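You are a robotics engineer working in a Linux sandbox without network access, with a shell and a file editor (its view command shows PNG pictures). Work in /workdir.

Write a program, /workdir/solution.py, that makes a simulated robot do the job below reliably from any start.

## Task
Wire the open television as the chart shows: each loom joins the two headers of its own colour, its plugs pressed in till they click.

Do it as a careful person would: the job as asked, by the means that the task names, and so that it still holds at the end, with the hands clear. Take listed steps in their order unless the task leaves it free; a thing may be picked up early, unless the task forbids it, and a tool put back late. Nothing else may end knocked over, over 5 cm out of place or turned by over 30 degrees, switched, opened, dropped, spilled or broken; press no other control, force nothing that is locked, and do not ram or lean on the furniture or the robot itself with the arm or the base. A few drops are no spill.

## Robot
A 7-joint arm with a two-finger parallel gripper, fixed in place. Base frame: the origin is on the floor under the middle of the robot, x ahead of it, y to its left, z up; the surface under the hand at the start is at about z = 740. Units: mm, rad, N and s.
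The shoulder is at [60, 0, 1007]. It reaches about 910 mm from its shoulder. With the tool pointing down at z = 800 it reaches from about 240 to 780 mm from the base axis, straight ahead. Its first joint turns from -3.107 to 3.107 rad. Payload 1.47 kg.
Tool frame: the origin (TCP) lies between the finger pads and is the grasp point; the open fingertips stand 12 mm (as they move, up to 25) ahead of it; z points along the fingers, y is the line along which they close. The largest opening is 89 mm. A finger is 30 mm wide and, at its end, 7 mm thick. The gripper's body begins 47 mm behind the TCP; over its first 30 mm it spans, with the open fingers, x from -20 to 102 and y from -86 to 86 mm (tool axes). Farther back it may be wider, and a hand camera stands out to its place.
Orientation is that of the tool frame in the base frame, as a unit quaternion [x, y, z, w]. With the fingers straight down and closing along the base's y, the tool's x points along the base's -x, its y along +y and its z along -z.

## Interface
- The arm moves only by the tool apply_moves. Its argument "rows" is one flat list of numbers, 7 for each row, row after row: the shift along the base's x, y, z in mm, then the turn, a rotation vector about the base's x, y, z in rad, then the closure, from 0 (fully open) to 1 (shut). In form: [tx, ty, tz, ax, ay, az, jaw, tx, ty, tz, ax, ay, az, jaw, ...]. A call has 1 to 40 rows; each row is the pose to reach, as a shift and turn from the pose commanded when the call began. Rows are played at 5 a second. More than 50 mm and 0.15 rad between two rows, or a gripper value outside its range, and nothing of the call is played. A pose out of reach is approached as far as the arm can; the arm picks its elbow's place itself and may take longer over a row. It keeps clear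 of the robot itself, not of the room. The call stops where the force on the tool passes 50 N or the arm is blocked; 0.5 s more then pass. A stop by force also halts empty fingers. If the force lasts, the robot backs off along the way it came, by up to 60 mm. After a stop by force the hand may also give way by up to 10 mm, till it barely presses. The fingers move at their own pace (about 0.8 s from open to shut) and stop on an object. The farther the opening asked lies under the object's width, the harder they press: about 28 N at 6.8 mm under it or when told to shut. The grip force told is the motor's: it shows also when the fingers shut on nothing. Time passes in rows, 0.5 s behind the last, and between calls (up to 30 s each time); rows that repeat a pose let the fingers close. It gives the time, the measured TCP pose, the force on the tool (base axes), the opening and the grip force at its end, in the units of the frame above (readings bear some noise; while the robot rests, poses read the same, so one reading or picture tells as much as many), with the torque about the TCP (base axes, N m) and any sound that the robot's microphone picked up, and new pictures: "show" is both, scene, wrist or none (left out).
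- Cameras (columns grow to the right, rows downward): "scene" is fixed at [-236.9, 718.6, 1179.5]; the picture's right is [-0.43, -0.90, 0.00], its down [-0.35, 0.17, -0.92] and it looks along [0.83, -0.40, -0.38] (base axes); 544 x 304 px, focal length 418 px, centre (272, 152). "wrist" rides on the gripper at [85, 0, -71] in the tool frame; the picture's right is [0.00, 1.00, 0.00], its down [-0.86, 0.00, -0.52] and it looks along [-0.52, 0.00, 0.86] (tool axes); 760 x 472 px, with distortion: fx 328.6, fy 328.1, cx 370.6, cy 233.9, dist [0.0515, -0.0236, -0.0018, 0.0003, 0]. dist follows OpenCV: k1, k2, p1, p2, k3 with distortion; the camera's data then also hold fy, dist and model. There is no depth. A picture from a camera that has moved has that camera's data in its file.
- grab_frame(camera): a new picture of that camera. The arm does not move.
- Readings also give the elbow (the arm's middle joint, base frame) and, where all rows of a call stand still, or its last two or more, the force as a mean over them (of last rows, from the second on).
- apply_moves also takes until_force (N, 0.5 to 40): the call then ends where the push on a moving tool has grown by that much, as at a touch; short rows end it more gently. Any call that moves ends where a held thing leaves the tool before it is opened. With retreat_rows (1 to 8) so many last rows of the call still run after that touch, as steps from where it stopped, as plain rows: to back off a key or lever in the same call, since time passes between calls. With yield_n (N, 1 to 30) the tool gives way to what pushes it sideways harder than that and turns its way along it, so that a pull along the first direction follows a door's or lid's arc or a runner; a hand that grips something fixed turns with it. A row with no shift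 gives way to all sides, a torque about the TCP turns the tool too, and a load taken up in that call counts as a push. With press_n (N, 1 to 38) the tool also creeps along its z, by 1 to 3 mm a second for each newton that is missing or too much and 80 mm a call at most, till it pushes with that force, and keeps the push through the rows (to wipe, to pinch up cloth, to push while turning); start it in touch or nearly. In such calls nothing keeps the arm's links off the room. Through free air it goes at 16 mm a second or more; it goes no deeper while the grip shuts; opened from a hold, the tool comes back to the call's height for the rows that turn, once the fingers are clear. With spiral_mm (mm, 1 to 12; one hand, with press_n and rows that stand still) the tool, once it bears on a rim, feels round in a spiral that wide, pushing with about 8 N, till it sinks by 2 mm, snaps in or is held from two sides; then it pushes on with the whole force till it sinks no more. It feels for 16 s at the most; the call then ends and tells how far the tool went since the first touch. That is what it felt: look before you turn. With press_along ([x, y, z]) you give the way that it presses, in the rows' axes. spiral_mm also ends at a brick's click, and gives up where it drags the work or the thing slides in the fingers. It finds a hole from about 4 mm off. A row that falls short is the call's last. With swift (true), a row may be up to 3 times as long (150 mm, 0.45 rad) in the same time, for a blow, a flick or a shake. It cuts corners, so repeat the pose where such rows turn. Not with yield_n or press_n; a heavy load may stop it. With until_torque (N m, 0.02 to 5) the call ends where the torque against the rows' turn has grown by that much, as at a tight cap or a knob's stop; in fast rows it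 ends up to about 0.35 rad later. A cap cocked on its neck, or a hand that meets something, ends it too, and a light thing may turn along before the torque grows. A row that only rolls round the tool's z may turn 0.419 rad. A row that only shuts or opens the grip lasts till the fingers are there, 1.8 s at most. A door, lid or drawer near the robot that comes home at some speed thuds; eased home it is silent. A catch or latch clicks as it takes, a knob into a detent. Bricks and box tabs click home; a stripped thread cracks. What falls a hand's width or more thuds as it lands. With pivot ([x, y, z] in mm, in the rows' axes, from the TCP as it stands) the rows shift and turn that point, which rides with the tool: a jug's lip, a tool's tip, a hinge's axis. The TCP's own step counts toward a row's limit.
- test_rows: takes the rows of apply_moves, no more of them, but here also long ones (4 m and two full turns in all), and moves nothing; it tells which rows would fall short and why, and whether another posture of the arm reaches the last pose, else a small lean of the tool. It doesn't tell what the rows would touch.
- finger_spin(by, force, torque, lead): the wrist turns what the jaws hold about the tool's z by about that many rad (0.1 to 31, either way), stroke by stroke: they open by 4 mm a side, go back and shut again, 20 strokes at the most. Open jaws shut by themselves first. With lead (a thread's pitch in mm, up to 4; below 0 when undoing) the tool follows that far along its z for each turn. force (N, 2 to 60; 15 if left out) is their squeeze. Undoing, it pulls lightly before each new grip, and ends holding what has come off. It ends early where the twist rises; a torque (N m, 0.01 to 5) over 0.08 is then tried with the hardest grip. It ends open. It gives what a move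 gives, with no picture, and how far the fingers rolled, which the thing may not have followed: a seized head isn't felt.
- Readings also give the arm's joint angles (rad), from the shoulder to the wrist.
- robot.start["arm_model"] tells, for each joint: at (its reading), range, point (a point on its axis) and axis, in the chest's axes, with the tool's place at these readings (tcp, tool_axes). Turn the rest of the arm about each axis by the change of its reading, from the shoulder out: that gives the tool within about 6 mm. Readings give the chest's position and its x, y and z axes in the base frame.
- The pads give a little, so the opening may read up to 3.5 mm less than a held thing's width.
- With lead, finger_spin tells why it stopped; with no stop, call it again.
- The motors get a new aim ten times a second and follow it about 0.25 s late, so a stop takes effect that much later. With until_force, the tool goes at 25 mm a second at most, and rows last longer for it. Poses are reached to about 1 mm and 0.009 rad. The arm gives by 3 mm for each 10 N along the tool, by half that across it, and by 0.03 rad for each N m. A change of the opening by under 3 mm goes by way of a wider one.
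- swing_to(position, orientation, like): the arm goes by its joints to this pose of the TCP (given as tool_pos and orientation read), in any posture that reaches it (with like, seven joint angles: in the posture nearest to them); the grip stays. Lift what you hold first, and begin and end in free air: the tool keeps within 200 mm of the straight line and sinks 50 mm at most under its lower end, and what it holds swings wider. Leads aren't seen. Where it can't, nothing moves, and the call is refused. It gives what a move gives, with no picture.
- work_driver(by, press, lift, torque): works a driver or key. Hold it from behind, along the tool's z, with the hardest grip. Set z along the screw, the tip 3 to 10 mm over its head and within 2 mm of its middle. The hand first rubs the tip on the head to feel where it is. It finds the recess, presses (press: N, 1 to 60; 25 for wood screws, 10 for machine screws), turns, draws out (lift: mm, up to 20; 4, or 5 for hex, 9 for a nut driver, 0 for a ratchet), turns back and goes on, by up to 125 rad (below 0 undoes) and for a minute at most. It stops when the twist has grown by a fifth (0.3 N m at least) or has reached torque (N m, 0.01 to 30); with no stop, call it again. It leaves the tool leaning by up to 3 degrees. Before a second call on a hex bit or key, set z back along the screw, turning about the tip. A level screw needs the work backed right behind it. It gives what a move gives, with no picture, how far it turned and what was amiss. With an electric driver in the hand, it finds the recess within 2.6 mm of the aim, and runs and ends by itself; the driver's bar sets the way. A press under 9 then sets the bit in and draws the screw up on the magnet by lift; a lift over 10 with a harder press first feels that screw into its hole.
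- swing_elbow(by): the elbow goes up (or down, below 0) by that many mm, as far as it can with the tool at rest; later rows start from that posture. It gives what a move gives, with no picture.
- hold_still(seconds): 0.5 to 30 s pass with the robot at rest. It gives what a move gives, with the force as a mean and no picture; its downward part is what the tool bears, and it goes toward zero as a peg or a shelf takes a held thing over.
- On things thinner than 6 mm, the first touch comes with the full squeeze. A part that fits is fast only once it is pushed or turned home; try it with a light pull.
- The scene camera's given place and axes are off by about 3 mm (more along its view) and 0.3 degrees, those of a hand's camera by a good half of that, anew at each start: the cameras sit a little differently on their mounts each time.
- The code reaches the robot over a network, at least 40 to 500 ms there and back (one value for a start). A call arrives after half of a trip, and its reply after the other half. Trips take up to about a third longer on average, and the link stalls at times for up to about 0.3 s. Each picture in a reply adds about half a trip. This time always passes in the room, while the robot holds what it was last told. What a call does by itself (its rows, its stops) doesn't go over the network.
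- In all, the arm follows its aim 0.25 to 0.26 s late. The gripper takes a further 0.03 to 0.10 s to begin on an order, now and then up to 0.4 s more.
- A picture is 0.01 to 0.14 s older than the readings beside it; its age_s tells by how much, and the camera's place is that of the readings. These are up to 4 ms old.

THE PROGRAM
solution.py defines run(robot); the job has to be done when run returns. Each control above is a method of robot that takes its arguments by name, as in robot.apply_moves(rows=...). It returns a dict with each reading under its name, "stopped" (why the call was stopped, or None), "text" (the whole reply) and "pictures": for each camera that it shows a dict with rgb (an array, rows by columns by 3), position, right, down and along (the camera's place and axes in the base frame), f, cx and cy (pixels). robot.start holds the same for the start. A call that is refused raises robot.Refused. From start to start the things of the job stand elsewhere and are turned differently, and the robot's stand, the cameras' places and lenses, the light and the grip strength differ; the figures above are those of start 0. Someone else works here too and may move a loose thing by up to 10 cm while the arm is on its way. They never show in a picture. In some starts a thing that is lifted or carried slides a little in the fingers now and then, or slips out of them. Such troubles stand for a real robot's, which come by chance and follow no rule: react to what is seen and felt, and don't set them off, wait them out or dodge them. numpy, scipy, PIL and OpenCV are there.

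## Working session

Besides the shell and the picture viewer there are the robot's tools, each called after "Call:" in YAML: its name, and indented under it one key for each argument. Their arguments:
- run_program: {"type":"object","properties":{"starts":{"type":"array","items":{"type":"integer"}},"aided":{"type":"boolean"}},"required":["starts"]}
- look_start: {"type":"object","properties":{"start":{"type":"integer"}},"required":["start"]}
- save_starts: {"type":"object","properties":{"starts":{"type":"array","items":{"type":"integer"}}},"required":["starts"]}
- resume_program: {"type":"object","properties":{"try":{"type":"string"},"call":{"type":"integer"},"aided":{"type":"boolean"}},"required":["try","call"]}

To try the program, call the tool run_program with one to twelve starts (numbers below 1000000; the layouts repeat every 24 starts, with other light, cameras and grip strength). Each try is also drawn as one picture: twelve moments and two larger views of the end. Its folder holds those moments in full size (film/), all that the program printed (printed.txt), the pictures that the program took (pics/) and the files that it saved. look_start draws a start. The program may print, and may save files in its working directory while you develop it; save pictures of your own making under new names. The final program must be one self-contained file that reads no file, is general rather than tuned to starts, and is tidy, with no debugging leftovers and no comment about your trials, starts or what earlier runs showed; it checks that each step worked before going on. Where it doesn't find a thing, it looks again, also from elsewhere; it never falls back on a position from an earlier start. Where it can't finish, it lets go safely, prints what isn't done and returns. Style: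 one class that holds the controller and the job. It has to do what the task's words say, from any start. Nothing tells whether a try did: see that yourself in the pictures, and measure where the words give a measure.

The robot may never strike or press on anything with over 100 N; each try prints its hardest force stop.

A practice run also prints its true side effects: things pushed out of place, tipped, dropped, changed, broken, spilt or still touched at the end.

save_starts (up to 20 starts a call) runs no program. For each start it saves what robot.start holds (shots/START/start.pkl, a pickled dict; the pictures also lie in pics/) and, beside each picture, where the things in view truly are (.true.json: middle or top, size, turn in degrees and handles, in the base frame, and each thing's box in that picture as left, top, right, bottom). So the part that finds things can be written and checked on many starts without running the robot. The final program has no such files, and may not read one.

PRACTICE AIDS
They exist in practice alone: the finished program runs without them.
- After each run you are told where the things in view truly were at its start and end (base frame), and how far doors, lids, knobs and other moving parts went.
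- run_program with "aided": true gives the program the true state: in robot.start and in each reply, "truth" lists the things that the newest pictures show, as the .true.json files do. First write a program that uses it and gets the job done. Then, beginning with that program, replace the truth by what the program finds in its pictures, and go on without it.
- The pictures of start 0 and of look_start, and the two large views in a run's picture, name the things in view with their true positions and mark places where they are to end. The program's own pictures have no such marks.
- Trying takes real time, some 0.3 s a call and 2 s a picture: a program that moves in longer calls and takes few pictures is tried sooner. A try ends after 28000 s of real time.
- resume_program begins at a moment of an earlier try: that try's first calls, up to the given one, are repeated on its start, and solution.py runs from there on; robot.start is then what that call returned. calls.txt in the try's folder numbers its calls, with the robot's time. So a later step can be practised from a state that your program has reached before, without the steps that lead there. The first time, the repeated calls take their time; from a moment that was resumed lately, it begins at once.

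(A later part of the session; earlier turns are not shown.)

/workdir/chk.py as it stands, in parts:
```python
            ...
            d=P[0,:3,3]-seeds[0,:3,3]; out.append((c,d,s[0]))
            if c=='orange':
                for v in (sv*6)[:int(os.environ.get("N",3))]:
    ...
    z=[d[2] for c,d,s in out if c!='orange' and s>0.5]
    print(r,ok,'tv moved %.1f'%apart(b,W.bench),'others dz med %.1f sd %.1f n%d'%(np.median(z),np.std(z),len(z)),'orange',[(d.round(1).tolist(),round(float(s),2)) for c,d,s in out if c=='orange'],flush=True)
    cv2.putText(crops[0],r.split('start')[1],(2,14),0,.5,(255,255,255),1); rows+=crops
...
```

Call:
run_program:
  starts: [400,403,410,413,417,420,422,430]

```text
start 400: the program ran to its end; ended at 1299 s after 363 calls; force stops 0; side effects: none; picture: runs/031_start400/film.png
truly, at the start (base frame, mm): white loom middle [279.0, 580.0, 753.0]; white loom plug middle [252.0, 542.0, 758.0], turned 31.0 degrees; white loom plug middle [277.0, 600.0, 757.0], turned 7.0 degrees; red loom middle [484.0, 118.0, 753.0]; red loom plug middle [422.0, 170.0, 750.0], turned -57.0 degrees; red loom plug middle [543.0, 72.0, 757.0], turned 140.0 degrees; blue loom middle [244.0, 611.0, 754.0]; blue loom plug middle [233.0, 546.0, 757.0], turned 19.0 degrees; blue loom plug middle [256.0, 605.0, 757.0], turned -81.0 degrees; green loom middle [687.0, 106.0, 755.0]; green loom plug middle [654.0, 19.0, 757.0], turned 167.0 degrees; green loom plug middle [702.0, 218.0, 757.0], turned -100.0 degrees; yellow loom middle [173.0, 603.0, 755.0]; yellow loom plug middle [177.0, 542.0, 757.0], turned 154.0 degrees; orange loom middle [746.0, 168.0, 755.0]; orange loom plug middle [748.0, 253.0, 757.0], turned -138.0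 degrees
truly, at the end (base frame, mm): white loom middle [417.0, 357.0, 772.0]; white loom plug middle [405.0, 393.0, 777.0], turned -46.0 degrees; white loom plug middle [477.0, 335.0, 777.0], turned 137.0 degrees; red loom middle [432.0, 484.0, 777.0]; red loom plug middle [444.0, 433.0, 777.0], turned 132.0 degrees; red loom plug middle [423.0, 536.0, 777.0], turned -49.0 degrees; blue loom middle [518.0, 432.0, 776.0]; blue loom plug middle [521.0, 362.0, 777.0], turned -43.0 degrees; blue loom plug middle [514.0, 445.0, 777.0], turned -45.0 degrees; green loom middle [399.0, 342.0, 779.0]; green loom plug middle [337.0, 362.0, 777.0], turned 135.0 degrees; green loom plug middle [470.0, 286.0, 777.0], turned 135.0 degrees; yellow loom middle [508.0, 240.0, 776.0]; yellow loom plug middle [544.0, 268.0, 777.0], turned -45.0 degrees; yellow loom plug middle [446.0, 250.0, 777.0], turned 133.0 degrees; orange loom middle [480.0, 340.0, 772.0]

start 403: the program ran to its end; ended at 1373 s after 414 calls; force stops 0; side effects: none; picture: runs/031_start403/film.png
truly, at the start (base frame, mm): white loom middle [334.0, 460.0, 754.0]; white loom plug middle [287.0, 434.0, 757.0], turned -12.0 degrees; white loom plug middle [342.0, 449.0, 757.0], turned 24.0 degrees; red loom middle [804.0, 43.0, 754.0]; red loom plug middle [775.0, 49.0, 757.0], turned 103.0 degrees; red loom plug middle [830.0, 6.0, 757.0], turned -104.0 degrees; blue loom middle [267.0, 486.0, 755.0]; blue loom plug middle [258.0, 390.0, 757.0], turned -23.0 degrees; blue loom plug middle [262.0, 543.0, 757.0], turned 28.0 degrees; green loom middle [617.0, -157.0, 744.0]; green loom plug middle [557.0, -83.0, 750.0], turned 99.0 degrees; green loom plug middle [710.0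, -194.0, 750.0], turned 175.0 degrees; yellow loom middle [190.0, 543.0, 755.0]; yellow loom plug middle [215.0, 486.0, 757.0], turned 70.0 degrees; yellow loom plug middle [243.0, 544.0, 757.0], turned 40.0 degrees; orange loom middle [823.0, 118.0, 756.0]
truly, at the end (base frame, mm): white loom middle [457.0, 248.0, 773.0]; white loom plug middle [434.0, 283.0, 777.0], turned 135.0 degrees; white loom plug middle [506.0, 225.0, 777.0], turned 133.0 degrees; red loom middle [458.0, 361.0, 789.0]; red loom plug middle [452.0, 425.0, 777.0], turned 137.0 degrees; red loom plug middle [473.0, 322.0, 777.0], turned -45.0 degrees; blue loom middle [532.0, 268.0, 773.0]; blue loom plug middle [542.0, 335.0, 777.0], turned 136.0 degrees; blue loom plug middle [550.0, 252.0, 777.0], turned -47.0 degrees; green loom middle [423.0, 234.0, 770.0]; green loom plug middle [499.0, 175.0, 777.0], turned -45.0 degrees; green loom plug middle [366.0, 251.0, 777.0], turned 135.0 degrees; yellow loom middle [502.0, 110.0, 779.0]; yellow loom plug middle [573.0, 158.0, 777.0], turned 138.0 degrees; yellow loom plug middle [475.0, 140.0, 777.0], turned 137.0 degrees; orange loom middle [497.0, 149.0, 788.0]

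start 410: the program ran to its end; ended at 1765 s after 485 calls; force stops 0; side effects: none; picture: runs/031_start410/film.png
truly, at the start (base frame, mm): white loom middle [320.0, 468.0, 760.0]; white loom plug middle [318.0, 390.0, 757.0], turned 92.0 degrees; white loom plug middle [322.0, 546.0, 757.0], turned -87.0 degrees; red loom middle [667.0, 65.0, 765.0]; red loom plug middle [667.0, 33.0, 757.0], turned 66.0 degrees; red loom plug middle [699.0, 100.0, 757.0], turned 129.0 degrees; blue loom middle [284.0, 522.0, 756.0]; blue loom plug middle [267.0, 441.0, 757.0], turned 52.0 degrees; blue loom plug middle [273.0, 596.0, 757.0], turned -101.0 degrees; green loom middle [802.0, 36.0, 753.0]; yellow loom middle [251.0, 527.0, 754.0]; yellow loom plug middle [221.0, 472.0, 757.0], turned -64.0 degrees; yellow loom plug middle [306.0, 549.0, 757.0], turned 139.0 degrees; orange loom middle [798.0, -16.0, 753.0]; orange loom plug middle [742.0, -91.0, 757.0], turned -125.0 degrees; orange loom plug middle [793.0, 70.0, 757.0], turned 64.0 degrees
truly, at the end (base frame, mm): white loom middle [509.0, 258.0, 775.0]; white loom plug middle [530.0, 222.0, 777.0], turned 134.0 degrees; white loom plug middle [458.0, 281.0, 777.0], turned -43.0 degrees; red loom middle [508.0, 388.0, 784.0]; red loom plug middle [477.0, 423.0, 777.0], turned -50.0 degrees; red loom plug middle [498.0, 320.0, 777.0], turned -41.0 degrees; blue loom middle [576.0, 293.0, 776.0]; blue loom plug middle [574.0, 249.0, 777.0], turned 133.0 degrees; blue loom plug middle [567.0, 332.0, 777.0], turned -47.0 degrees; green loom middle [474.0, 214.0, 785.0]; green loom plug middle [390.0, 249.0, 777.0], turned -48.0 degrees; green loom plug middle [523.0, 172.0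, 777.0], turned 135.0 degrees; yellow loom middle [547.0, 118.0, 780.0]; yellow loom plug middle [596.0, 155.0, 777.0], turned 131.0 degrees; yellow loom plug middle [498.0, 137.0, 777.0], turned -47.0 degrees; orange loom middle [538.0, 215.0, 784.0]

start 413: the program ran to its end; ended at 3120 s after 940 calls; force stops 0; side effects: none; picture: runs/031_start413/film.png
truly, at the start (base frame, mm): white loom middle [428.0, 253.0, 760.0]; white loom plug middle [410.0, 304.0, 757.0], turned 131.0 degrees; white loom plug middle [459.0, 276.0, 757.0], turned -140.0 degrees; red loom middle [430.0, -224.0, 753.0]; red loom plug middle [351.0, -278.0, 757.0], turned -90.0 degrees; red loom plug middle [473.0, -170.0, 757.0], turned 34.0 degrees; blue loom middle [430.0, 372.0, 754.0]; blue loom plug middle [400.0, 321.0, 757.0], turned 55.0 degrees; blue loom plug middle [428.0, 427.0, 757.0], turned -113.0 degrees; green loom middle [289.0, -186.0, 755.0]; green loom plug middle [321.0, -238.0, 757.0], turned -7.0 degrees; yellow loom middle [556.0, 311.0, 756.0]; yellow loom plug middle [636.0, 288.0, 750.0], turned -38.0 degrees; orange loom middle [561.0, -453.0, 752.0]; orange loom plug middle [524.0, -418.0, 750.0], turned -104.0 degrees; orange loom plug middle [533.0, -389.0, 758.0], turned 178.0 degrees
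truly, at the end (base frame, mm): white loom middle [401.0, 72.0, 784.0]; white loom plug middle [403.0, 9.0, 777.0], turned -86.0 degrees; white loom plug middle [390.0, 100.0, 777.0], turned 92.0 degrees; red loom middle [468.0, 157.0, 780.0]; red loom plug middle [446.0, 102.0, 777.0], turned 87.0 degrees; red loom plug middle [501.0, 192.0, 777.0], turned 88.0 degrees; blue loom middle [471.0, 36.0, 780.0]; blue loom plug middle [505.0, 64.0, 777.0], turned -90.0 degrees; blue loom plug middle [454.0, -2.0, 777.0], turned 90.0 degrees; green loom middle [309.0, 66.0, 778.0]; green loom plug middle [319.0, 123.0, 777.0], turned 96.0 degrees; green loom plug middle [364.0, -23.0, 777.0], turned 88.0 degrees; yellow loom middle [381.0, -77.0, 774.0]; yellow loom plug middle [323.0, -32.0, 777.0], turned -90.0 degrees; yellow loom plug middle [407.0, -87.0, 777.0], turned 92.0 degrees; orange loom middle [371.0, -12.0, 787.0]

start 417: the program ran to its end; ended at 1001 s after 305 calls; force stops 0; side effects: none; picture: runs/031_start417/film.png
truly, at the start (base frame, mm): white loom middle [362.0, 128.0, 756.0]; white loom plug middle [390.0, 202.0, 757.0], turned -151.0 degrees; white loom plug middle [349.0, 107.0, 758.0], turned -175.0 degrees; red loom middle [427.0, -448.0, 755.0]; red loom plug middle [515.0, -424.0, 757.0], turned 135.0 degrees; blue loom middle [463.0, 149.0, 755.0]; blue loom plug middle [450.0, 121.0, 757.0], turned 103.0 degrees; blue loom plug middle [520.0, 199.0, 757.0], turned -177.0 degrees; green loom middle [462.0, -529.0, 754.0]; green loom plug middle [376.0, -549.0, 757.0], turned 177.0 degrees; green loom plug middle [550.0, -441.0, 757.0], turned 151.0 degrees; yellow loom middle [456.0, 195.0, 755.0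]; yellow loom plug middle [477.0, 162.0, 758.0], turned 89.0 degrees; yellow loom plug middle [524.0, 219.0, 757.0], turned 133.0 degrees; orange loom middle [464.0, -514.0, 755.0]; orange loom plug middle [560.0, -511.0, 757.0], turned 5.0 degrees
truly, at the end (base frame, mm): white loom middle [480.0, -172.0, 776.0]; white loom plug middle [464.0, -108.0, 777.0], turned -91.0 degrees; white loom plug middle [474.0, -200.0, 777.0], turned -91.0 degrees; red loom middle [591.0, -75.0, 772.0]; red loom plug middle [578.0, -20.0, 777.0], turned -87.0 degrees; red loom plug middle [520.0, -108.0, 777.0], turned -88.0 degrees; blue loom middle [568.0, -192.0, 779.0]; blue loom plug middle [524.0, -212.0, 777.0], turned -92.0 degrees; blue loom plug middle [578.0, -148.0, 777.0], turned -91.0 degrees; green loom middle [435.0, -157.0, 781.0]; green loom plug middle [394.0, -83.0, 777.0], turned 90.0 degrees; green loom plug middle [434.0, -230.0, 777.0], turned -88.0 degrees; yellow loom middle [396.0, -258.0, 788.0]; yellow loom plug middle [474.0, -295.0, 777.0], turned 88.0 degrees; yellow loom plug middle [392.0, -238.0, 777.0], turned 90.0 degrees; orange loom middle [421.0, -248.0, 785.0]

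start 420: the program ran to its end; ended at 1031 s after 302 calls; force stops 0; side effects: none; picture: runs/031_start420/film.png
truly, at the start (base frame, mm): white loom middle [349.0, 433.0, 753.0]; white loom plug middle [323.0, 399.0, 757.0], turned -160.0 degrees; white loom plug middle [347.0, 458.0, 757.0], turned 46.0 degrees; red loom middle [855.0, -79.0, 752.0]; red loom plug middle [883.0, -40.0, 757.0], turned -113.0 degrees; blue loom middle [188.0, 531.0, 750.0]; blue loom plug middle [207.0, 574.0, 753.0], turned -30.0 degrees; blue loom plug middle [188.0, 486.0, 758.0], turned 180.0 degrees; green loom middle [756.0, -37.0, 752.0]; green loom plug middle [725.0, -122.0, 757.0], turned -160.0 degrees; green loom plug middle [774.0, 76.0, 757.0], turned -116.0 degrees; yellow loom middle [283.0, 585.0, 753.0]; yellow loom plug middle [267.0, 558.0, 757.0], turned 146.0 degrees; yellow loom plug middle [262.0, 644.0, 751.0], turned -63.0 degrees; orange loom middle [727.0, -75.0, 754.0]; orange loom plug middle [690.0, -180.0, 751.0], turned -137.0 degrees
truly, at the end (base frame, mm): white loom middle [518.0, 203.0, 775.0]; white loom plug middle [476.0, 251.0, 777.0], turned 135.0 degrees; white loom plug middle [548.0, 193.0, 777.0], turned -46.0 degrees; red loom middle [520.0, 333.0, 777.0]; red loom plug middle [494.0, 394.0, 777.0], turned -49.0 degrees; red loom plug middle [515.0, 291.0, 777.0], turned 136.0 degrees; blue loom middle [589.0, 246.0, 773.0]; blue loom plug middle [585.0, 304.0, 777.0], turned 134.0 degrees; blue loom plug middle [592.0, 220.0, 777.0], turned -46.0 degrees; green loom middle [485.0, 173.0, 772.0]; green loom plug middle [541.0, 144.0, 777.0], turned -45.0 degrees; green loom plug middle [408.0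, 220.0, 777.0], turned -44.0 degrees; yellow loom middle [573.0, 101.0, 777.0]; yellow loom plug middle [517.0, 108.0, 777.0], turned 137.0 degrees; yellow loom plug middle [615.0, 126.0, 777.0], turned -48.0 degrees; orange loom middle [555.0, 146.0, 773.0]

start 422: the program ran to its end; ended at 1062 s after 316 calls; force stops 0; side effects: none; picture: runs/031_start422/film.png
truly, at the start (base frame, mm): white loom middle [212.0, 744.0, 754.0]; white loom plug middle [151.0, 787.0, 750.0], turned -120.0 degrees; white loom plug middle [276.0, 775.0, 757.0], turned 132.0 degrees; red loom middle [603.0, 192.0, 753.0]; red loom plug middle [597.0, 175.0, 757.0], turned -137.0 degrees; red loom plug middle [601.0, 199.0, 757.0], turned -81.0 degrees; blue loom middle [214.0, 618.0, 753.0]; blue loom plug middle [197.0, 581.0, 757.0], turned -115.0 degrees; blue loom plug middle [222.0, 640.0, 757.0], turned -118.0 degrees; green loom middle [649.0, 155.0, 753.0]; green loom plug middle [618.0, 54.0, 757.0], turned -40.0 degrees; green loom plug middle [665.0, 254.0, 757.0], turned 177.0 degrees; yellow loom middle [69.0, 615.0, 757.0]; yellow loom plug middle [110.0, 592.0, 757.0], turned -150.0 degrees; yellow loom plug middle [38.0, 704.0, 750.0], turned -151.0 degrees; orange loom middle [592.0, 265.0, 755.0]
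truly, at the end (base frame, mm): white loom middle [374.0, 366.0, 783.0]; white loom plug middle [369.0, 429.0, 777.0], turned 137.0 degrees; white loom plug middle [441.0, 371.0, 777.0], turned 133.0 degrees; red loom middle [388.0, 513.0, 775.0]; red loom plug middle [409.0, 468.0, 777.0], turned 136.0 degrees; blue loom middle [495.0, 463.0, 774.0]; blue loom plug middle [478.0, 481.0, 777.0], turned 137.0 degrees; blue loom plug middle [485.0, 398.0, 777.0], turned -47.0 degrees; green loom middle [350.0, 322.0, 782.0]; green loom plug middle [301.0, 398.0, 777.0], turned 137.0 degrees; green loom plug middle [434.0, 322.0, 777.0], turned 132.0 degrees; yellow loom middle [489.0, 286.0, 781.0]; yellow loom plug middle [508.0, 303.0, 777.0], turned -45.0 degrees; yellow loom plug middle [410.0, 286.0, 777.0], turned -46.0 degrees; orange loom middle [469.0, 388.0, 783.0]; orange loom plug middle [356.0, 342.0, 777.0], turned -47.0 degrees

start 430: the program ran to its end; ended at 1213 s after 330 calls; force stops 0; side effects: none; picture: runs/031_start430/film.png
truly, at the start (base frame, mm): white loom middle [197.0, 476.0, 753.0]; white loom plug middle [140.0, 431.0, 750.0], turned -122.0 degrees; white loom plug middle [240.0, 512.0, 757.0], turned 24.0 degrees; red loom middle [724.0, 261.0, 758.0]; red loom plug middle [720.0, 301.0, 757.0], turned 141.0 degrees; red loom plug middle [748.0, 317.0, 750.0], turned 178.0 degrees; blue loom middle [288.0, 524.0, 760.0]; blue loom plug middle [303.0, 475.0, 757.0], turned 27.0 degrees; blue loom plug middle [328.0, 534.0, 757.0], turned 141.0 degrees; green loom middle [724.0, 59.0, 751.0]; green loom plug middle [722.0, -51.0, 757.0], turned 84.0 degrees; green loom plug middle [770.0, 149.0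, 757.0], turned 43.0 degrees; yellow loom middle [271.0, 525.0, 764.0]; yellow loom plug middle [258.0, 479.0, 757.0], turned 134.0 degrees; yellow loom plug middle [285.0, 591.0, 757.0], turned -95.0 degrees; orange loom middle [641.0, -106.0, 748.0]
truly, at the end (base frame, mm): white loom middle [508.0, 286.0, 772.0]; white loom plug middle [476.0, 322.0, 777.0], turned 133.0 degrees; white loom plug middle [548.0, 264.0, 777.0], turned -46.0 degrees; red loom middle [467.0, 387.0, 780.0]; red loom plug middle [494.0, 465.0, 777.0], turned 135.0 degrees; red loom plug middle [516.0, 362.0, 777.0], turned 135.0 degrees; blue loom middle [623.0, 352.0, 779.0]; blue loom plug middle [592.0, 291.0, 777.0], turned -43.0 degrees; blue loom plug middle [585.0, 374.0, 777.0], turned -46.0 degrees; green loom middle [485.0, 235.0, 775.0]; green loom plug middle [408.0, 291.0, 777.0], turned -47.0 degrees; green loom plug middle [541.0, 215.0, 777.0], turned 133.0 degrees; yellow loom middle [594.0, 180.0, 782.0]; yellow loom plug middle [615.0, 197.0, 777.0], turned -45.0 degrees; yellow loom plug middle [517.0, 180.0, 777.0], turned -43.0 degrees; orange loom middle [525.0, 228.0, 778.0]
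```

```bash
cd /workdir; wc -c runs/031_*/printed.txt; cat runs/031_*/printed.txt; N=3 ./py chk.py runs/031_*; N=6 ./py chk.py runs/031_*
```

```text
0 runs/031_start400/printed.txt
0 runs/031_start403/printed.txt
0 runs/031_start410/printed.txt
0 runs/031_start413/printed.txt
0 runs/031_start417/printed.txt
0 runs/031_start420/printed.txt
0 runs/031_start422/printed.txt
0 runs/031_start430/printed.txt
0 total
runs/031_start400 True tv moved 1.0 others dz med 0.1 sd 0.1 n7 orange [([0.7, 0.1, -0.2], 0.5), ([0.3, 0.5, 0.3], 0.38)]
runs/031_start403 True tv moved 1.1 others dz med 0.2 sd 0.2 n8 orange [([0.9, -0.1, -0.1], 0.6), ([0.0, -0.5, -0.5], 0.44)]
runs/031_start410 True tv moved 1.1 others dz med 0.2 sd 0.3 n8 orange [([-0.9, -0.3, 0.9], 0.44), ([0.3, 0.2, 0.1], 0.44)]
runs/031_start413 True tv moved 1.6 others dz med 0.2 sd 0.3 n5 orange [([0.3, 0.0, -0.1], 0.49), ([-0.4, -0.7, -0.7], 0.37)]
runs/031_start417 True tv moved 1.5 others dz med -0.1 sd 0.4 n8 orange [([0.8, 0.0, -0.2], 0.56), ([1.1, -0.8, -0.4], 0.55)]
runs/031_start420 True tv moved 1.6 others dz med 0.0 sd 0.1 n3 orange [([0.4, -0.1, -0.3], 0.51), ([0.7, 0.3, 0.1], 0.43)]
  unseen yellow 0
  unseen orange 0
runs/031_start422 True tv moved 1.6 others dz med 0.2 sd 0.2 n9 orange [([0.9, -0.6, -0.3], 0.22)]
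runs/031_start430 True tv moved 1.6 others dz med -0.0 sd 0.1 n3 orange [([0.7, -0.4, -0.2], 0.44), ([-0.1, 0.2, -0.4], 0.52)]
runs/031_start400 True tv moved 1.0 others dz med 0.1 sd 0.1 n6 orange [([0.4, 0.3, -0.1], 0.52), ([0.3, 0.3, 0.0], 0.38)]
runs/031_start403 True tv moved 1.1 others dz med 0.4 sd 0.3 n6 orange [([0.7, -0.1, 0.3], 0.54), ([-0.0, -0.6, -0.4], 0.45)]
runs/031_start410 True tv moved 0.0 others dz med 0.4 sd 0.3 n7 orange [([-0.5, 0.6, 0.2], 0.45), ([0.4, 0.1, -0.4], 0.43)]
runs/031_start413 True tv moved 1.5 others dz med 0.2 sd 0.2 n7 orange [([0.1, 0.0, -0.0], 0.54), ([-0.7, -0.7, -0.6], 0.39)]
runs/031_start417 True tv moved 1.0 others dz med 0.0 sd 0.2 n8 orange [([0.8, 0.3, -0.1], 0.6), ([0.6, -0.0, -0.1], 0.5)]
runs/031_start420 True tv moved 1.1 others dz med -0.1 sd 0.2 n4 orange [([0.5, 0.2, -0.4], 0.53), ([0.2, 0.0, -0.3], 0.39)]
runs/031_start422 True tv moved 1.1 others dz med 0.3 sd 0.1 n9 orange [([0.6, 0.5, -0.4], 0.5), ([0.4, -0.2, -0.4], 0.22)]
runs/031_start430 True tv moved 1.6 others dz med 0.2 sd 0.1 n4 orange [([0.5, -0.1, -0.4], 0.45), ([0.3, -0.9, -0.1], 0.49)]
```

View /workdir/v/a.png

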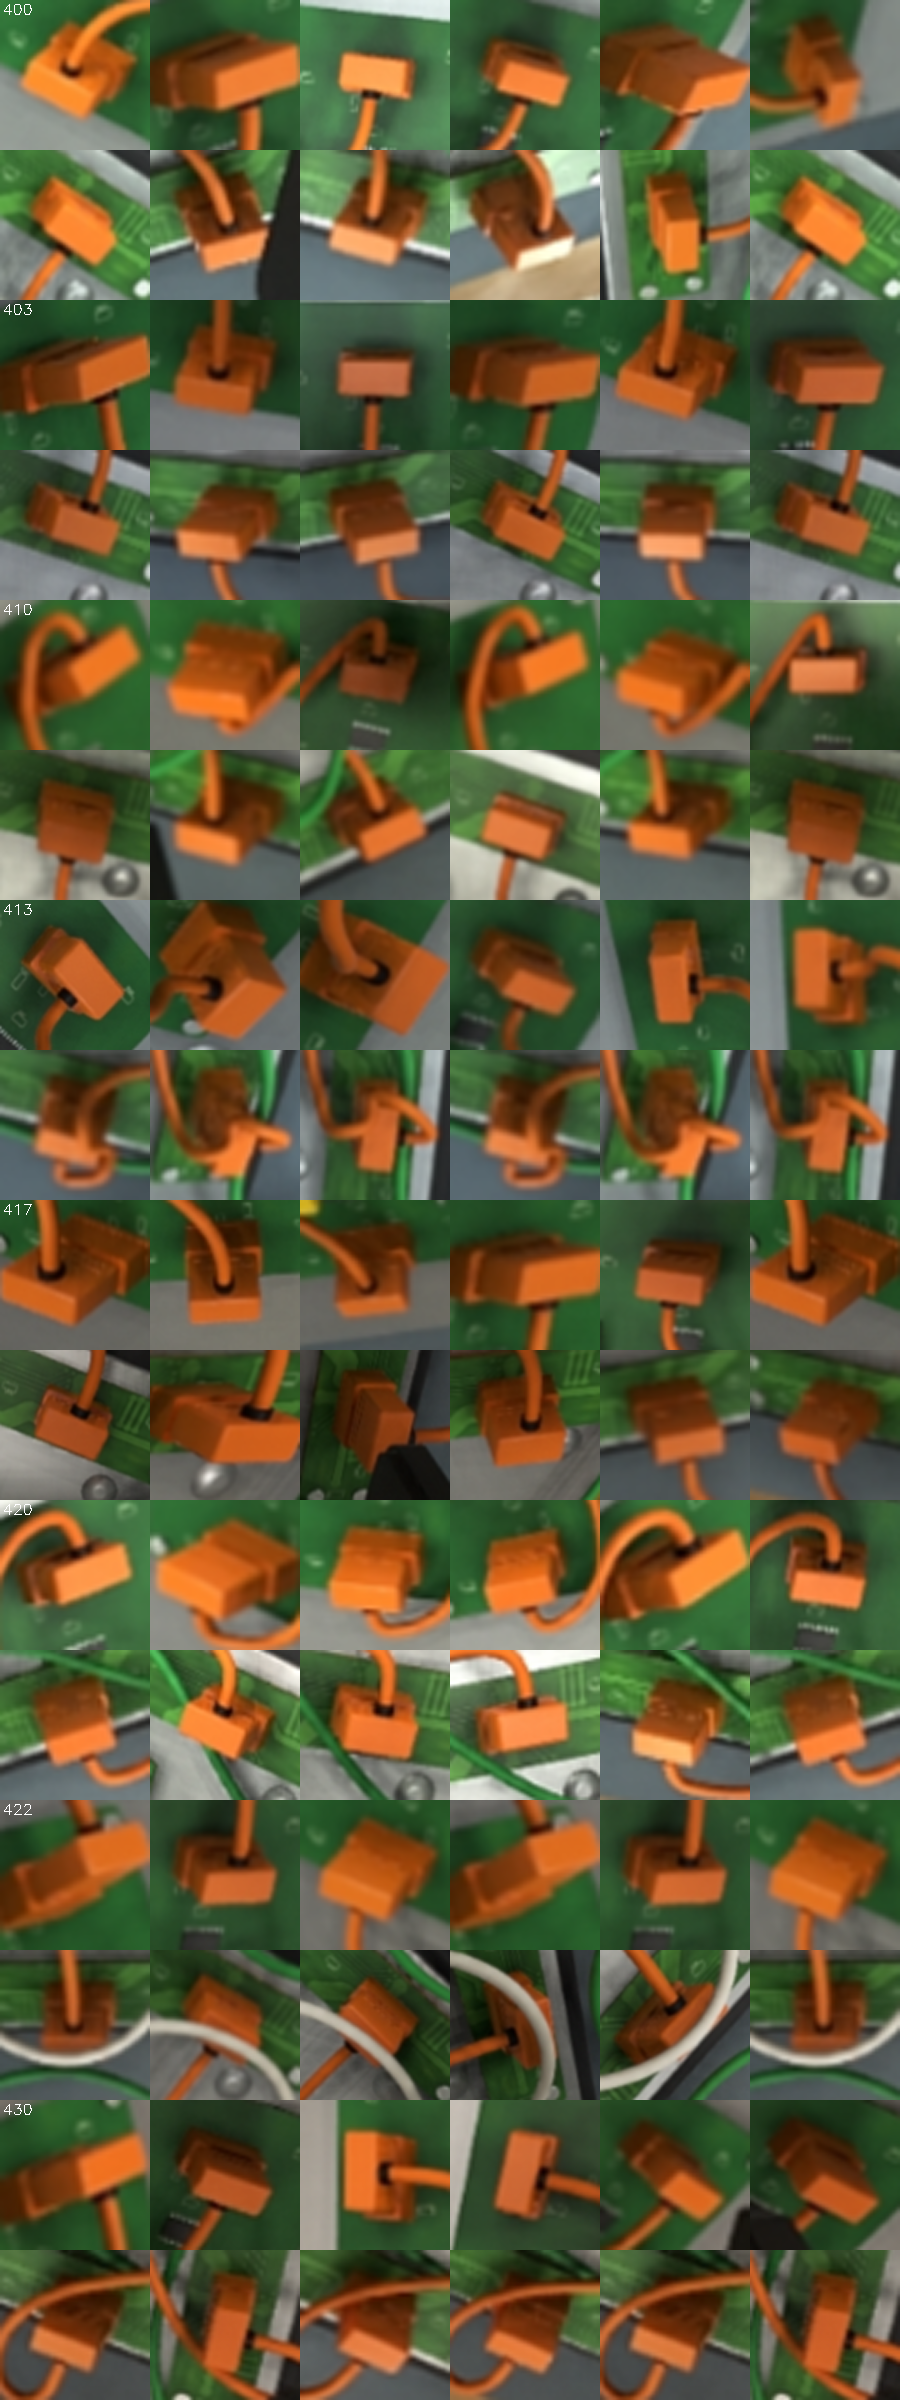

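View /workdir/runs/031_start413/film.png

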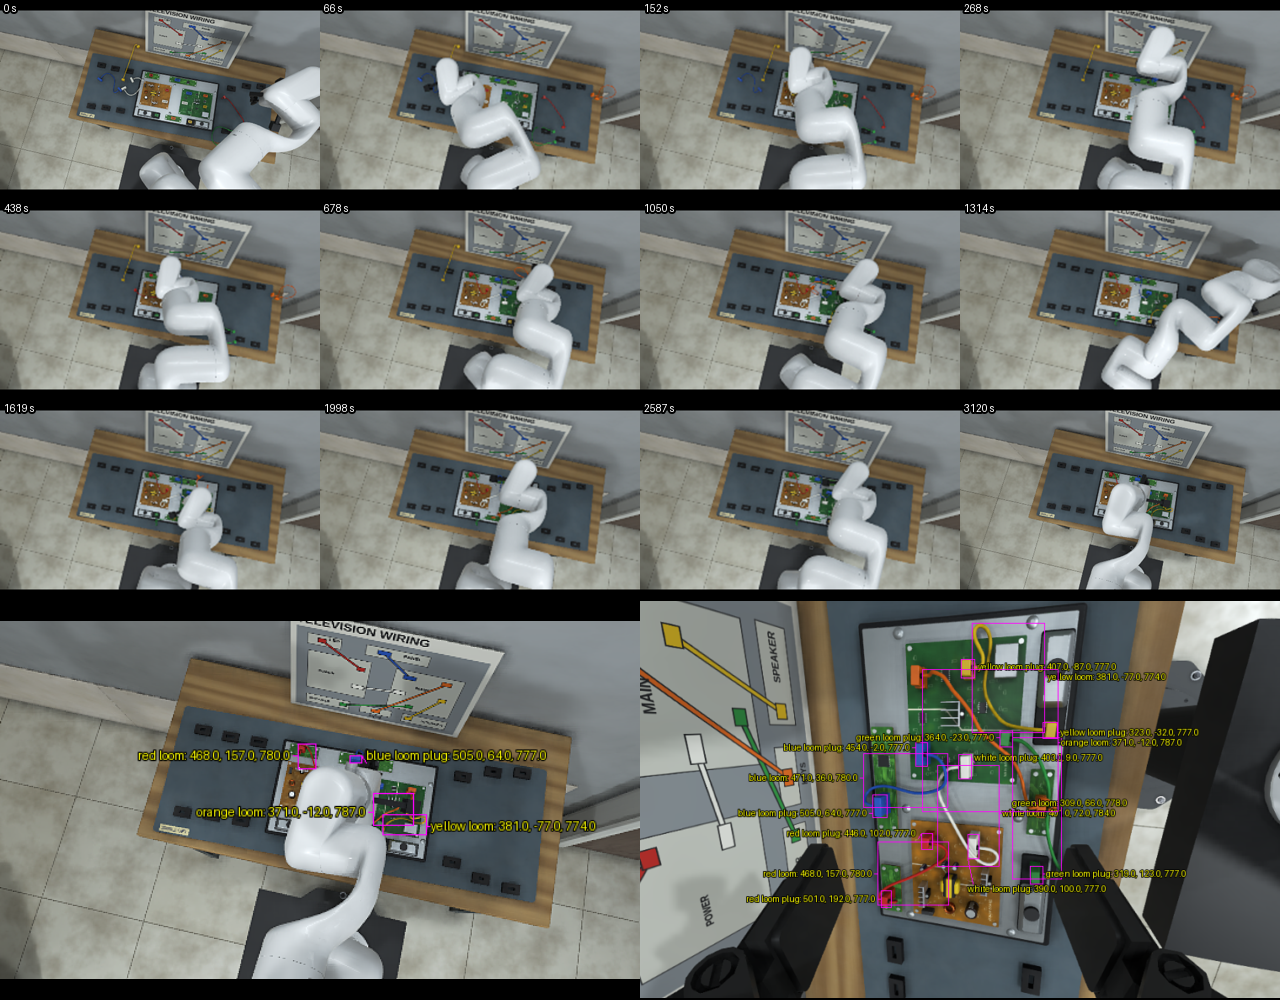

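```bash
cd /workdir && head -c 1500 runs/031_start413/calls.txt; echo; for r in runs/031_*; do echo $r $(grep -ci "pop" $r/calls.txt) $(grep -ci "thud" $r/calls.txt) $(grep -ci "left the\|slip" $r/calls.txt); done; sed -e "s/if c=='orange':/if c==os.environ.get('C','orange'):/; s/if c=='orange'\]/if c==os.environ.get('C','orange')]/" chk.py > chk2.py; C=red N=6 ./py chk2.py runs/031_start422; ls runs/031_start413
```

```text
1 3.6 s apply_moves
2 7.5 s apply_moves
3 10.1 s apply_moves
4 13.6 s apply_moves
5 20.5 s apply_moves
6 25.1 s apply_moves
7 29.2 s apply_moves
8 31.8 s apply_moves
9 35.7 s apply_moves
10 47.1 s apply_moves
11 50.7 s apply_moves
12 54.2 s apply_moves
13 66.3 s apply_moves
14 68.6 s apply_moves
15 71.6 s apply_moves
16 83.0 s apply_moves
17 84.8 s apply_moves
18 85.0 s grab_frame
19 87.1 s apply_moves
20 89.0 s apply_moves
21 90.6 s apply_moves
22 95.9 s apply_moves
23 109.4 s apply_moves
24 112.4 s apply_moves
25 114.0 s apply_moves
26 116.0 s apply_moves
27 123.7 s apply_moves
28 125.9 s apply_moves
29 127.7 s apply_moves
30 132.2 s apply_moves
31 134.3 s swing_to
32 136.9 s apply_moves
33 139.2 s apply_moves
34 142.1 s apply_moves
35 151.5 s apply_moves
36 154.0 s apply_moves
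37 156.9 s apply_moves
38 166.9 s apply_moves
39 168.7 s apply_moves
40 168.9 s grab_frame
41 170.8 s apply_moves
42 173.0 s apply_moves
43 174.5 s apply_moves
44 182.7 s apply_moves
45 184.3 s apply_moves
46 186.3 s apply_moves
47 190.7 s apply_moves
48 192.8 s apply_moves
49 194.6 s apply_moves
50 199.2 s apply_moves
51 201.0 s apply_moves
52 203.8 s apply_moves
53 207.6 s apply_moves
54 221.7 s apply_moves
55 224.0 s apply_moves
56 227.7 s apply_moves
57 236.8 s apply_moves
58 238.6 s apply_moves
59 238.9 s grab_frame
60 240.8 s apply_moves
61 243.0 s apply_moves
62 244.3 s apply_moves
63 249.9 s apply_moves
64 267.9 s apply_moves
65 271.1 s apply_moves
66 272.7 s apply_moves
67 274.7 s apply_move
runs/031_start400 0 0 0
runs/031_start403 0 0 0
runs/031_start410 0 0 0
runs/031_start413 0 0 0
runs/031_start417 0 0 0
runs/031_start420 0 0 0
runs/031_start422 0 0 0
runs/031_start430 0 0 0
runs/031_start422 True tv moved 1.1 others dz med 0.3 sd 0.1 n9 orange [([-0.4, -0.7, 0.4], 0.67), ([0.2, 0.0, 0.1], 0.57)]
calls.txt
film
film.png
pics
printed.txt
solution.py
```

View /workdir/v/a.png

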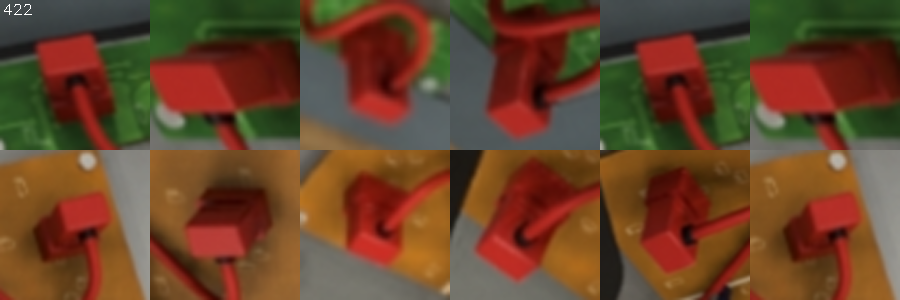

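Call:
run_program:
  starts: [433,435,436,438,440,442,445,447]

```text
start 433: the program ran to its end; ended at 1171 s after 326 calls; force stops 0; side effects: none; picture: runs/032_start433/film.png
truly, at the start (base frame, mm): white loom middle [474.0, 84.0, 755.0]; white loom plug middle [461.0, 104.0, 757.0], turned 145.0 degrees; white loom plug middle [509.0, 76.0, 757.0], turned -1.0 degrees; red loom middle [525.0, -421.0, 755.0]; red loom plug middle [446.0, -449.0, 757.0], turned -116.0 degrees; red loom plug middle [525.0, -371.0, 757.0], turned -80.0 degrees; blue loom middle [486.0, 165.0, 753.0]; blue loom plug middle [448.0, 123.0, 757.0], turned 77.0 degrees; blue loom plug middle [520.0, 199.0, 757.0], turned -79.0 degrees; green loom middle [493.0, -536.0, 753.0]; green loom plug middle [420.0, -518.0, 757.0], turned 136.0 degrees; green loom plug middle [540.0, -494.0, 757.0], turned -87.0 degrees; yellow loom middle [505.0, 243.0, 754.0]; yellow loom plug middle [445.0, 191.0, 757.0], turned 8.0 degrees; yellow loom plug middle [525.0, 269.0, 757.0], turned -69.0 degrees; orange loom middle [478.0, -541.0, 754.0]
truly, at the end (base frame, mm): white loom middle [480.0, -145.0, 774.0]; white loom plug middle [482.0, -193.0, 777.0], turned -88.0 degrees; white loom plug middle [472.0, -101.0, 777.0], turned 92.0 degrees; red loom middle [599.0, -61.0, 771.0]; red loom plug middle [528.0, -100.0, 777.0], turned -94.0 degrees; red loom plug middle [585.0, -12.0, 777.0], turned -85.0 degrees; blue loom middle [555.0, -168.0, 772.0]; blue loom plug middle [532.0, -205.0, 777.0], turned 92.0 degrees; blue loom plug middle [586.0, -140.0, 777.0], turned -88.0 degrees; green loom middle [431.0, -130.0, 776.0]; green loom plug middle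 [442.0, -223.0, 777.0], turned -88.0 degrees; green loom plug middle [401.0, -75.0, 777.0], turned 89.0 degrees; yellow loom middle [415.0, -240.0, 773.0]; yellow loom plug middle [483.0, -288.0, 777.0], turned 91.0 degrees; yellow loom plug middle [400.0, -231.0, 777.0], turned 90.0 degrees; orange loom middle [468.0, -219.0, 778.0]

start 435: the program ran to its end; ended at 1267 s after 338 calls; force stops 0; side effects: none; picture: runs/032_start435/film.png
truly, at the start (base frame, mm): white loom middle [268.0, 489.0, 754.0]; white loom plug middle [222.0, 437.0, 757.0], turned 94.0 degrees; white loom plug middle [313.0, 518.0, 760.0], turned -100.0 degrees; red loom middle [477.0, 87.0, 748.0]; red loom plug middle [389.0, 144.0, 750.0], turned -145.0 degrees; red loom plug middle [551.0, 28.0, 751.0], turned -17.0 degrees; blue loom middle [285.0, 600.0, 761.0]; blue loom plug middle [268.0, 511.0, 757.0], turned -72.0 degrees; blue loom plug middle [273.0, 667.0, 757.0], turned -17.0 degrees; green loom middle [806.0, 149.0, 762.0]; green loom plug middle [870.0, 110.0, 757.0], turned 85.0 degrees; green loom plug middle [792.0, 199.0, 757.0], turned -88.0 degrees; yellow loom middle [169.0, 470.0, 754.0]; orange loom middle [686.0, 20.0, 754.0]; orange loom plug middle [684.0, 99.0, 757.0], turned 148.0 degrees; orange loom plug middle [775.0, -29.0, 757.0], turned 34.0 degrees
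truly, at the end (base frame, mm): white loom middle [487.0, 339.0, 775.0]; white loom plug middle [458.0, 353.0, 777.0], turned 136.0 degrees; white loom plug middle [529.0, 294.0, 777.0], turned -47.0 degrees; red loom middle [459.0, 443.0, 778.0]; red loom plug middle [477.0, 496.0, 777.0], turned 130.0 degrees; red loom plug middle [498.0, 392.0, 777.0], turned -41.0 degrees; blue loom middle [580.0, 343.0, 778.0]; blue loom plug middle [574.0, 320.0, 777.0], turned 135.0 degrees; blue loom plug middle [567.0, 404.0, 777.0], turned -45.0 degrees; green loom middle [441.0, 272.0, 778.0]; green loom plug middle [522.0, 245.0, 777.0], turned 132.0 degrees; green loom plug middle [389.0, 323.0, 777.0], turned -47.0 degrees; yellow loom middle [532.0, 191.0, 780.0]; yellow loom plug middle [498.0, 209.0, 777.0], turned 135.0 degrees; yellow loom plug middle [596.0, 226.0, 777.0], turned 133.0 degrees; orange loom middle [511.0, 230.0, 772.0]

start 436: the program ran to its end; ended at 1023 s after 308 calls; force stops 0; side effects: none; picture: runs/032_start436/film.png
truly, at the start (base frame, mm): white loom middle [379.0, 578.0, 756.0]; white loom plug middle [323.0, 541.0, 757.0], turned -43.0 degrees; white loom plug middle [347.0, 600.0, 757.0], turned -78.0 degrees; red loom middle [708.0, 148.0, 755.0]; red loom plug middle [693.0, 86.0, 757.0], turned 53.0 degrees; red loom plug middle [734.0, 206.0, 757.0], turned -127.0 degrees; blue loom middle [432.0, 572.0, 761.0]; blue loom plug middle [335.0, 578.0, 757.0], turned -123.0 degrees; blue loom plug middle [507.0, 602.0, 757.0], turned -158.0 degrees; green loom middle [752.0, 133.0, 753.0]; green loom plug middle [724.0, 19.0, 757.0], turned -59.0 degrees; green loom plug middle [772.0, 218.0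, 757.0], turned 39.0 degrees; yellow loom middle [236.0, 611.0, 754.0]; yellow loom plug middle [275.0, 582.0, 757.0], turned 153.0 degrees; yellow loom plug middle [281.0, 659.0, 757.0], turned 93.0 degrees; orange loom middle [622.0, 74.0, 753.0]
truly, at the end (base frame, mm): white loom middle [540.0, 371.0, 786.0]; white loom plug middle [475.0, 393.0, 777.0], turned -47.0 degrees; white loom plug middle [548.0, 335.0, 777.0], turned -43.0 degrees; red loom middle [505.0, 484.0, 773.0]; red loom plug middle [494.0, 536.0, 777.0], turned -50.0 degrees; red loom plug middle [515.0, 432.0, 777.0], turned 130.0 degrees; blue loom middle [624.0, 422.0, 771.0]; blue loom plug middle [591.0, 362.0, 777.0], turned -47.0 degrees; blue loom plug middle [584.0, 445.0, 777.0], turned -43.0 degrees; green loom middle [490.0, 365.0, 780.0]; green loom plug middle [407.0, 362.0, 777.0], turned -47.0 degrees; green loom plug middle [540.0, 286.0, 777.0], turned -46.0 degrees; yellow loom middle [538.0, 228.0, 776.0]; yellow loom plug middle [615.0, 268.0, 777.0], turned 138.0 degrees; yellow loom plug middle [516.0, 250.0, 777.0], turned 135.0 degrees; orange loom middle [568.0, 314.0, 779.0]

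start 438: the program ran to its end; ended at 1085 s after 322 calls; force stops 0; side effects: none; picture: runs/032_start438/film.png
truly, at the start (base frame, mm): white loom middle [394.0, 496.0, 755.0]; white loom plug middle [358.0, 507.0, 757.0], turned -169.0 degrees; white loom plug middle [383.0, 565.0, 757.0], turned -158.0 degrees; red loom middle [733.0, 140.0, 755.0]; red loom plug middle [770.0, 170.0, 757.0], turned 41.0 degrees; blue loom middle [331.0, 522.0, 754.0]; blue loom plug middle [339.0, 510.0, 757.0], turned -136.0 degrees; blue loom plug middle [363.0, 570.0, 757.0], turned 75.0 degrees; green loom middle [712.0, 45.0, 761.0]; green loom plug middle [705.0, -73.0, 750.0], turned -16.0 degrees; green loom plug middle [650.0, 117.0, 757.0], turned -43.0 degrees; yellow loom middle [311.0, 533.0, 758.0]; yellow loom plug middle [289.0, 510.0, 757.0], turned 138.0 degrees; yellow loom plug middle [317.0, 625.0, 757.0], turned -158.0 degrees; orange loom middle [842.0, 88.0, 753.0]; orange loom plug middle [782.0, 24.0, 757.0], turned 37.0 degrees
truly, at the end (base frame, mm): white loom middle [576.0, 363.0, 784.0]; white loom plug middle [583.0, 299.0, 777.0], turned -44.0 degrees; white loom plug middle [511.0, 357.0, 777.0], turned -46.0 degrees; red loom middle [538.0, 448.0, 776.0]; red loom plug middle [550.0, 397.0, 777.0], turned -47.0 degrees; red loom plug middle [529.0, 500.0, 777.0], turned 133.0 degrees; blue loom middle [624.0, 346.0, 776.0]; blue loom plug middle [626.0, 327.0, 777.0], turned -46.0 degrees; blue loom plug middle [620.0, 410.0, 777.0], turned 135.0 degrees; green loom middle [471.0, 255.0, 774.0]; green loom plug middle [443.0, 326.0, 777.0], turned 136.0 degrees; green loom plug middle [576.0, 250.0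, 777.0], turned 137.0 degrees; yellow loom middle [582.0, 183.0, 776.0]; yellow loom plug middle [552.0, 215.0, 777.0], turned 130.0 degrees; yellow loom plug middle [650.0, 232.0, 777.0], turned 139.0 degrees; orange loom middle [589.0, 292.0, 779.0]

start 440: the program ran to its end; ended at 1031 s after 304 calls; force stops 0; side effects: none; picture: runs/032_start440/film.png
truly, at the start (base frame, mm): white loom middle [388.0, 446.0, 754.0]; white loom plug middle [358.0, 435.0, 757.0], turned 145.0 degrees; red loom middle [711.0, 37.0, 754.0]; red loom plug middle [728.0, -20.0, 757.0], turned 122.0 degrees; red loom plug middle [770.0, 99.0, 757.0], turned 95.0 degrees; blue loom middle [305.0, 466.0, 755.0]; blue loom plug middle [363.0, 499.0, 757.0], turned 94.0 degrees; green loom middle [817.0, 16.0, 753.0]; green loom plug middle [760.0, -87.0, 757.0], turned -14.0 degrees; green loom plug middle [807.0, 112.0, 757.0], turned -130.0 degrees; yellow loom middle [331.0, 643.0, 755.0]; orange loom middle [838.0, -29.0, 753.0]; orange loom plug middle [782.0, -46.0, 757.0], turned -159.0 degrees; orange loom plug middle [863.0, 69.0, 757.0], turned -159.0 degrees; open television middle [562.0, 265.0, 763.0], turned -45.0 degrees; job board middle [562.0, 265.0, 747.0], turned -45.0 degrees
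truly, at the end (base frame, mm): white loom middle [551.0, 238.0, 776.0]; white loom plug middle [511.0, 287.0, 777.0], turned 136.0 degrees; white loom plug middle [583.0, 229.0, 777.0], turned -46.0 degrees; red loom middle [577.0, 400.0, 770.0]; red loom plug middle [529.0, 430.0, 777.0], turned -41.0 degrees; red loom plug middle [550.0, 326.0, 777.0], turned -49.0 degrees; blue loom middle [661.0, 322.0, 774.0]; blue loom plug middle [620.0, 339.0, 777.0], turned -46.0 degrees; blue loom plug middle [627.0, 256.0, 777.0], turned -45.0 degrees; green loom middle [480.0, 175.0, 772.0]; green loom plug middle [443.0, 256.0, 777.0], turned 137.0 degrees; green loom plug middle [576.0, 179.0, 777.0], turned 134.0 degrees; yellow loom middle [583.0, 113.0, 776.0]; yellow loom plug middle [552.0, 144.0, 777.0], turned 137.0 degrees; yellow loom plug middle [650.0, 162.0, 777.0], turned 135.0 degrees; orange loom middle [562.0, 178.0, 779.0]

start 442: the program ran to its end; ended at 1165 s after 350 calls; force stops 0; side effects: none; picture: runs/032_start442/film.png
truly, at the start (base frame, mm): white loom middle [271.0, 493.0, 760.0]; white loom plug middle [201.0, 422.0, 757.0], turned -43.0 degrees; white loom plug middle [324.0, 552.0, 757.0], turned -107.0 degrees; red loom middle [708.0, 136.0, 754.0]; red loom plug middle [703.0, 68.0, 757.0], turned 58.0 degrees; red loom plug middle [734.0, 135.0, 757.0], turned -44.0 degrees; blue loom middle [289.0, 619.0, 765.0]; blue loom plug middle [309.0, 569.0, 757.0], turned -72.0 degrees; blue loom plug middle [253.0, 672.0, 756.0], turned 134.0 degrees; green loom middle [658.0, -25.0, 752.0]; green loom plug middle [554.0, 0.0, 750.0], turned -116.0 degrees; green loom plug middle [681.0, 19.0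, 757.0], turned -156.0 degrees; yellow loom middle [317.0, 615.0, 756.0]; yellow loom plug middle [250.0, 631.0, 761.0], turned 8.0 degrees; yellow loom plug middle [414.0, 588.0, 757.0], turned 58.0 degrees; orange loom middle [801.0, 14.0, 752.0]
truly, at the end (base frame, mm): white loom middle [495.0, 282.0, 782.0]; white loom plug middle [484.0, 326.0, 777.0], turned 136.0 degrees; white loom plug middle [556.0, 268.0, 777.0], turned 136.0 degrees; red loom middle [528.0, 406.0, 776.0]; red loom plug middle [502.0, 469.0, 777.0], turned -51.0 degrees; red loom plug middle [524.0, 365.0, 777.0], turned 136.0 degrees; blue loom middle [608.0, 340.0, 785.0]; blue loom plug middle [600.0, 295.0, 777.0], turned -47.0 degrees; blue loom plug middle [593.0, 378.0, 777.0], turned 133.0 degrees; green loom middle [460.0, 217.0, 786.0]; green loom plug middle [416.0, 294.0, 777.0], turned 137.0 degrees; green loom plug middle [549.0, 219.0, 777.0], turned 135.0 degrees; yellow loom middle [569.0, 159.0, 785.0]; yellow loom plug middle [525.0, 183.0, 777.0], turned -45.0 degrees; orange loom middle [572.0, 229.0, 776.0]; orange loom plug middle [657.0, 241.0, 777.0], turned -47.0 degrees

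start 445: the program ran to its end; ended at 1367 s after 354 calls; force stops 0; side effects: none; picture: runs/032_start445/film.png
truly, at the start (base frame, mm): white loom middle [328.0, 531.0, 754.0]; white loom plug middle [288.0, 505.0, 757.0], turned -159.0 degrees; white loom plug middle [312.0, 565.0, 757.0], turned -29.0 degrees; red loom middle [808.0, 81.0, 753.0]; red loom plug middle [876.0, 92.0, 761.0], turned -123.0 degrees; blue loom middle [102.0, 487.0, 750.0]; blue loom plug middle [170.0, 446.0, 757.0], turned 120.0 degrees; green loom middle [690.0, 29.0, 760.0]; green loom plug middle [640.0, -51.0, 750.0], turned -75.0 degrees; yellow loom middle [374.0, 571.0, 753.0]; yellow loom plug middle [409.0, 637.0, 757.0], turned -117.0 degrees; yellow loom plug middle [365.0, 510.0, 757.0], turned 164.0 degrees; orange loom middle [771.0, 73.0, 757.0]; orange loom plug middle [793.0, 140.0, 757.0], turned -156.0 degrees; open television middle [491.0, 336.0, 763.0], turned -45.0 degrees; job board middle [491.0, 336.0, 747.0], turned -45.0 degrees
truly, at the end (base frame, mm): white loom middle [482.0, 308.0, 776.0]; white loom plug middle [440.0, 358.0, 777.0], turned 137.0 degrees; white loom plug middle [512.0, 300.0, 777.0], turned -47.0 degrees; red loom middle [480.0, 438.0, 779.0]; red loom plug middle [480.0, 397.0, 777.0], turned 135.0 degrees; blue loom middle [588.0, 394.0, 772.0]; blue loom plug middle [556.0, 326.0, 777.0], turned -47.0 degrees; blue loom plug middle [549.0, 410.0, 777.0], turned -43.0 degrees; green loom middle [471.0, 328.0, 787.0]; green loom plug middle [372.0, 326.0, 777.0], turned -43.0 degrees; green loom plug middle [505.0, 250.0, 777.0], turned -46.0 degrees; yellow loom middle [543.0, 202.0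, 778.0]; yellow loom plug middle [481.0, 215.0, 777.0], turned -44.0 degrees; yellow loom plug middle [580.0, 232.0, 777.0], turned -48.0 degrees; orange loom middle [518.0, 279.0, 783.0]; orange loom plug middle [613.0, 273.0, 777.0], turned 133.0 degrees

start 447: the program ran to its end; ended at 1145 s after 333 calls; force stops 0; side effects: none; picture: runs/032_start447/film.png
truly, at the start (base frame, mm): white loom plug middle [321.0, 550.0, 757.0], turned -27.0 degrees; white loom plug middle [212.0, 711.0, 750.0], turned -146.0 degrees; red loom middle [673.0, 113.0, 753.0]; red loom plug middle [657.0, 51.0, 757.0], turned 163.0 degrees; red loom plug middle [699.0, 170.0, 757.0], turned -39.0 degrees; blue loom plug middle [291.0, 574.0, 757.0], turned -103.0 degrees; green loom middle [699.0, 73.0, 752.0]; green loom plug middle [689.0, -16.0, 757.0], turned 131.0 degrees; green loom plug middle [736.0, 183.0, 757.0], turned -152.0 degrees; yellow loom middle [250.0, 493.0, 765.0]; yellow loom plug middle [317.0, 478.0, 757.0], turned 55.0 degrees; orange loom middle [761.0, 64.0, 753.0]; orange loom plug middle [715.0, 21.0, 760.0], turned 177.0 degrees; orange loom plug middle [792.0, 140.0, 757.0], turned -68.0 degrees; open television middle [491.0, 336.0, 763.0], turned -45.0 degrees; job board middle [491.0, 336.0, 747.0], turned -45.0 degrees
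truly, at the end (base frame, mm): white loom middle [467.0, 335.0, 785.0]; white loom plug middle [440.0, 358.0, 777.0], turned -47.0 degrees; white loom plug middle [512.0, 300.0, 777.0], turned 133.0 degrees; red loom middle [466.0, 454.0, 770.0]; red loom plug middle [479.0, 397.0, 777.0], turned 136.0 degrees; red loom plug middle [458.0, 500.0, 777.0], turned -43.0 degrees; blue loom middle [536.0, 376.0, 773.0]; blue loom plug middle [556.0, 327.0, 777.0], turned 135.0 degrees; blue loom plug middle [549.0, 410.0, 777.0], turned -45.0 degrees; green loom middle [420.0, 296.0, 770.0]; green loom plug middle [372.0, 327.0, 777.0], turned 134.0 degrees; green loom plug middle [505.0, 250.0, 777.0], turned 133.0 degrees; yellow loom middle [520.0, 187.0, 785.0]; yellow loom plug middle [481.0, 215.0, 777.0], turned 139.0 degrees; yellow loom plug middle [579.0, 233.0, 777.0], turned 131.0 degrees; orange loom middle [489.0, 274.0, 779.0]
```

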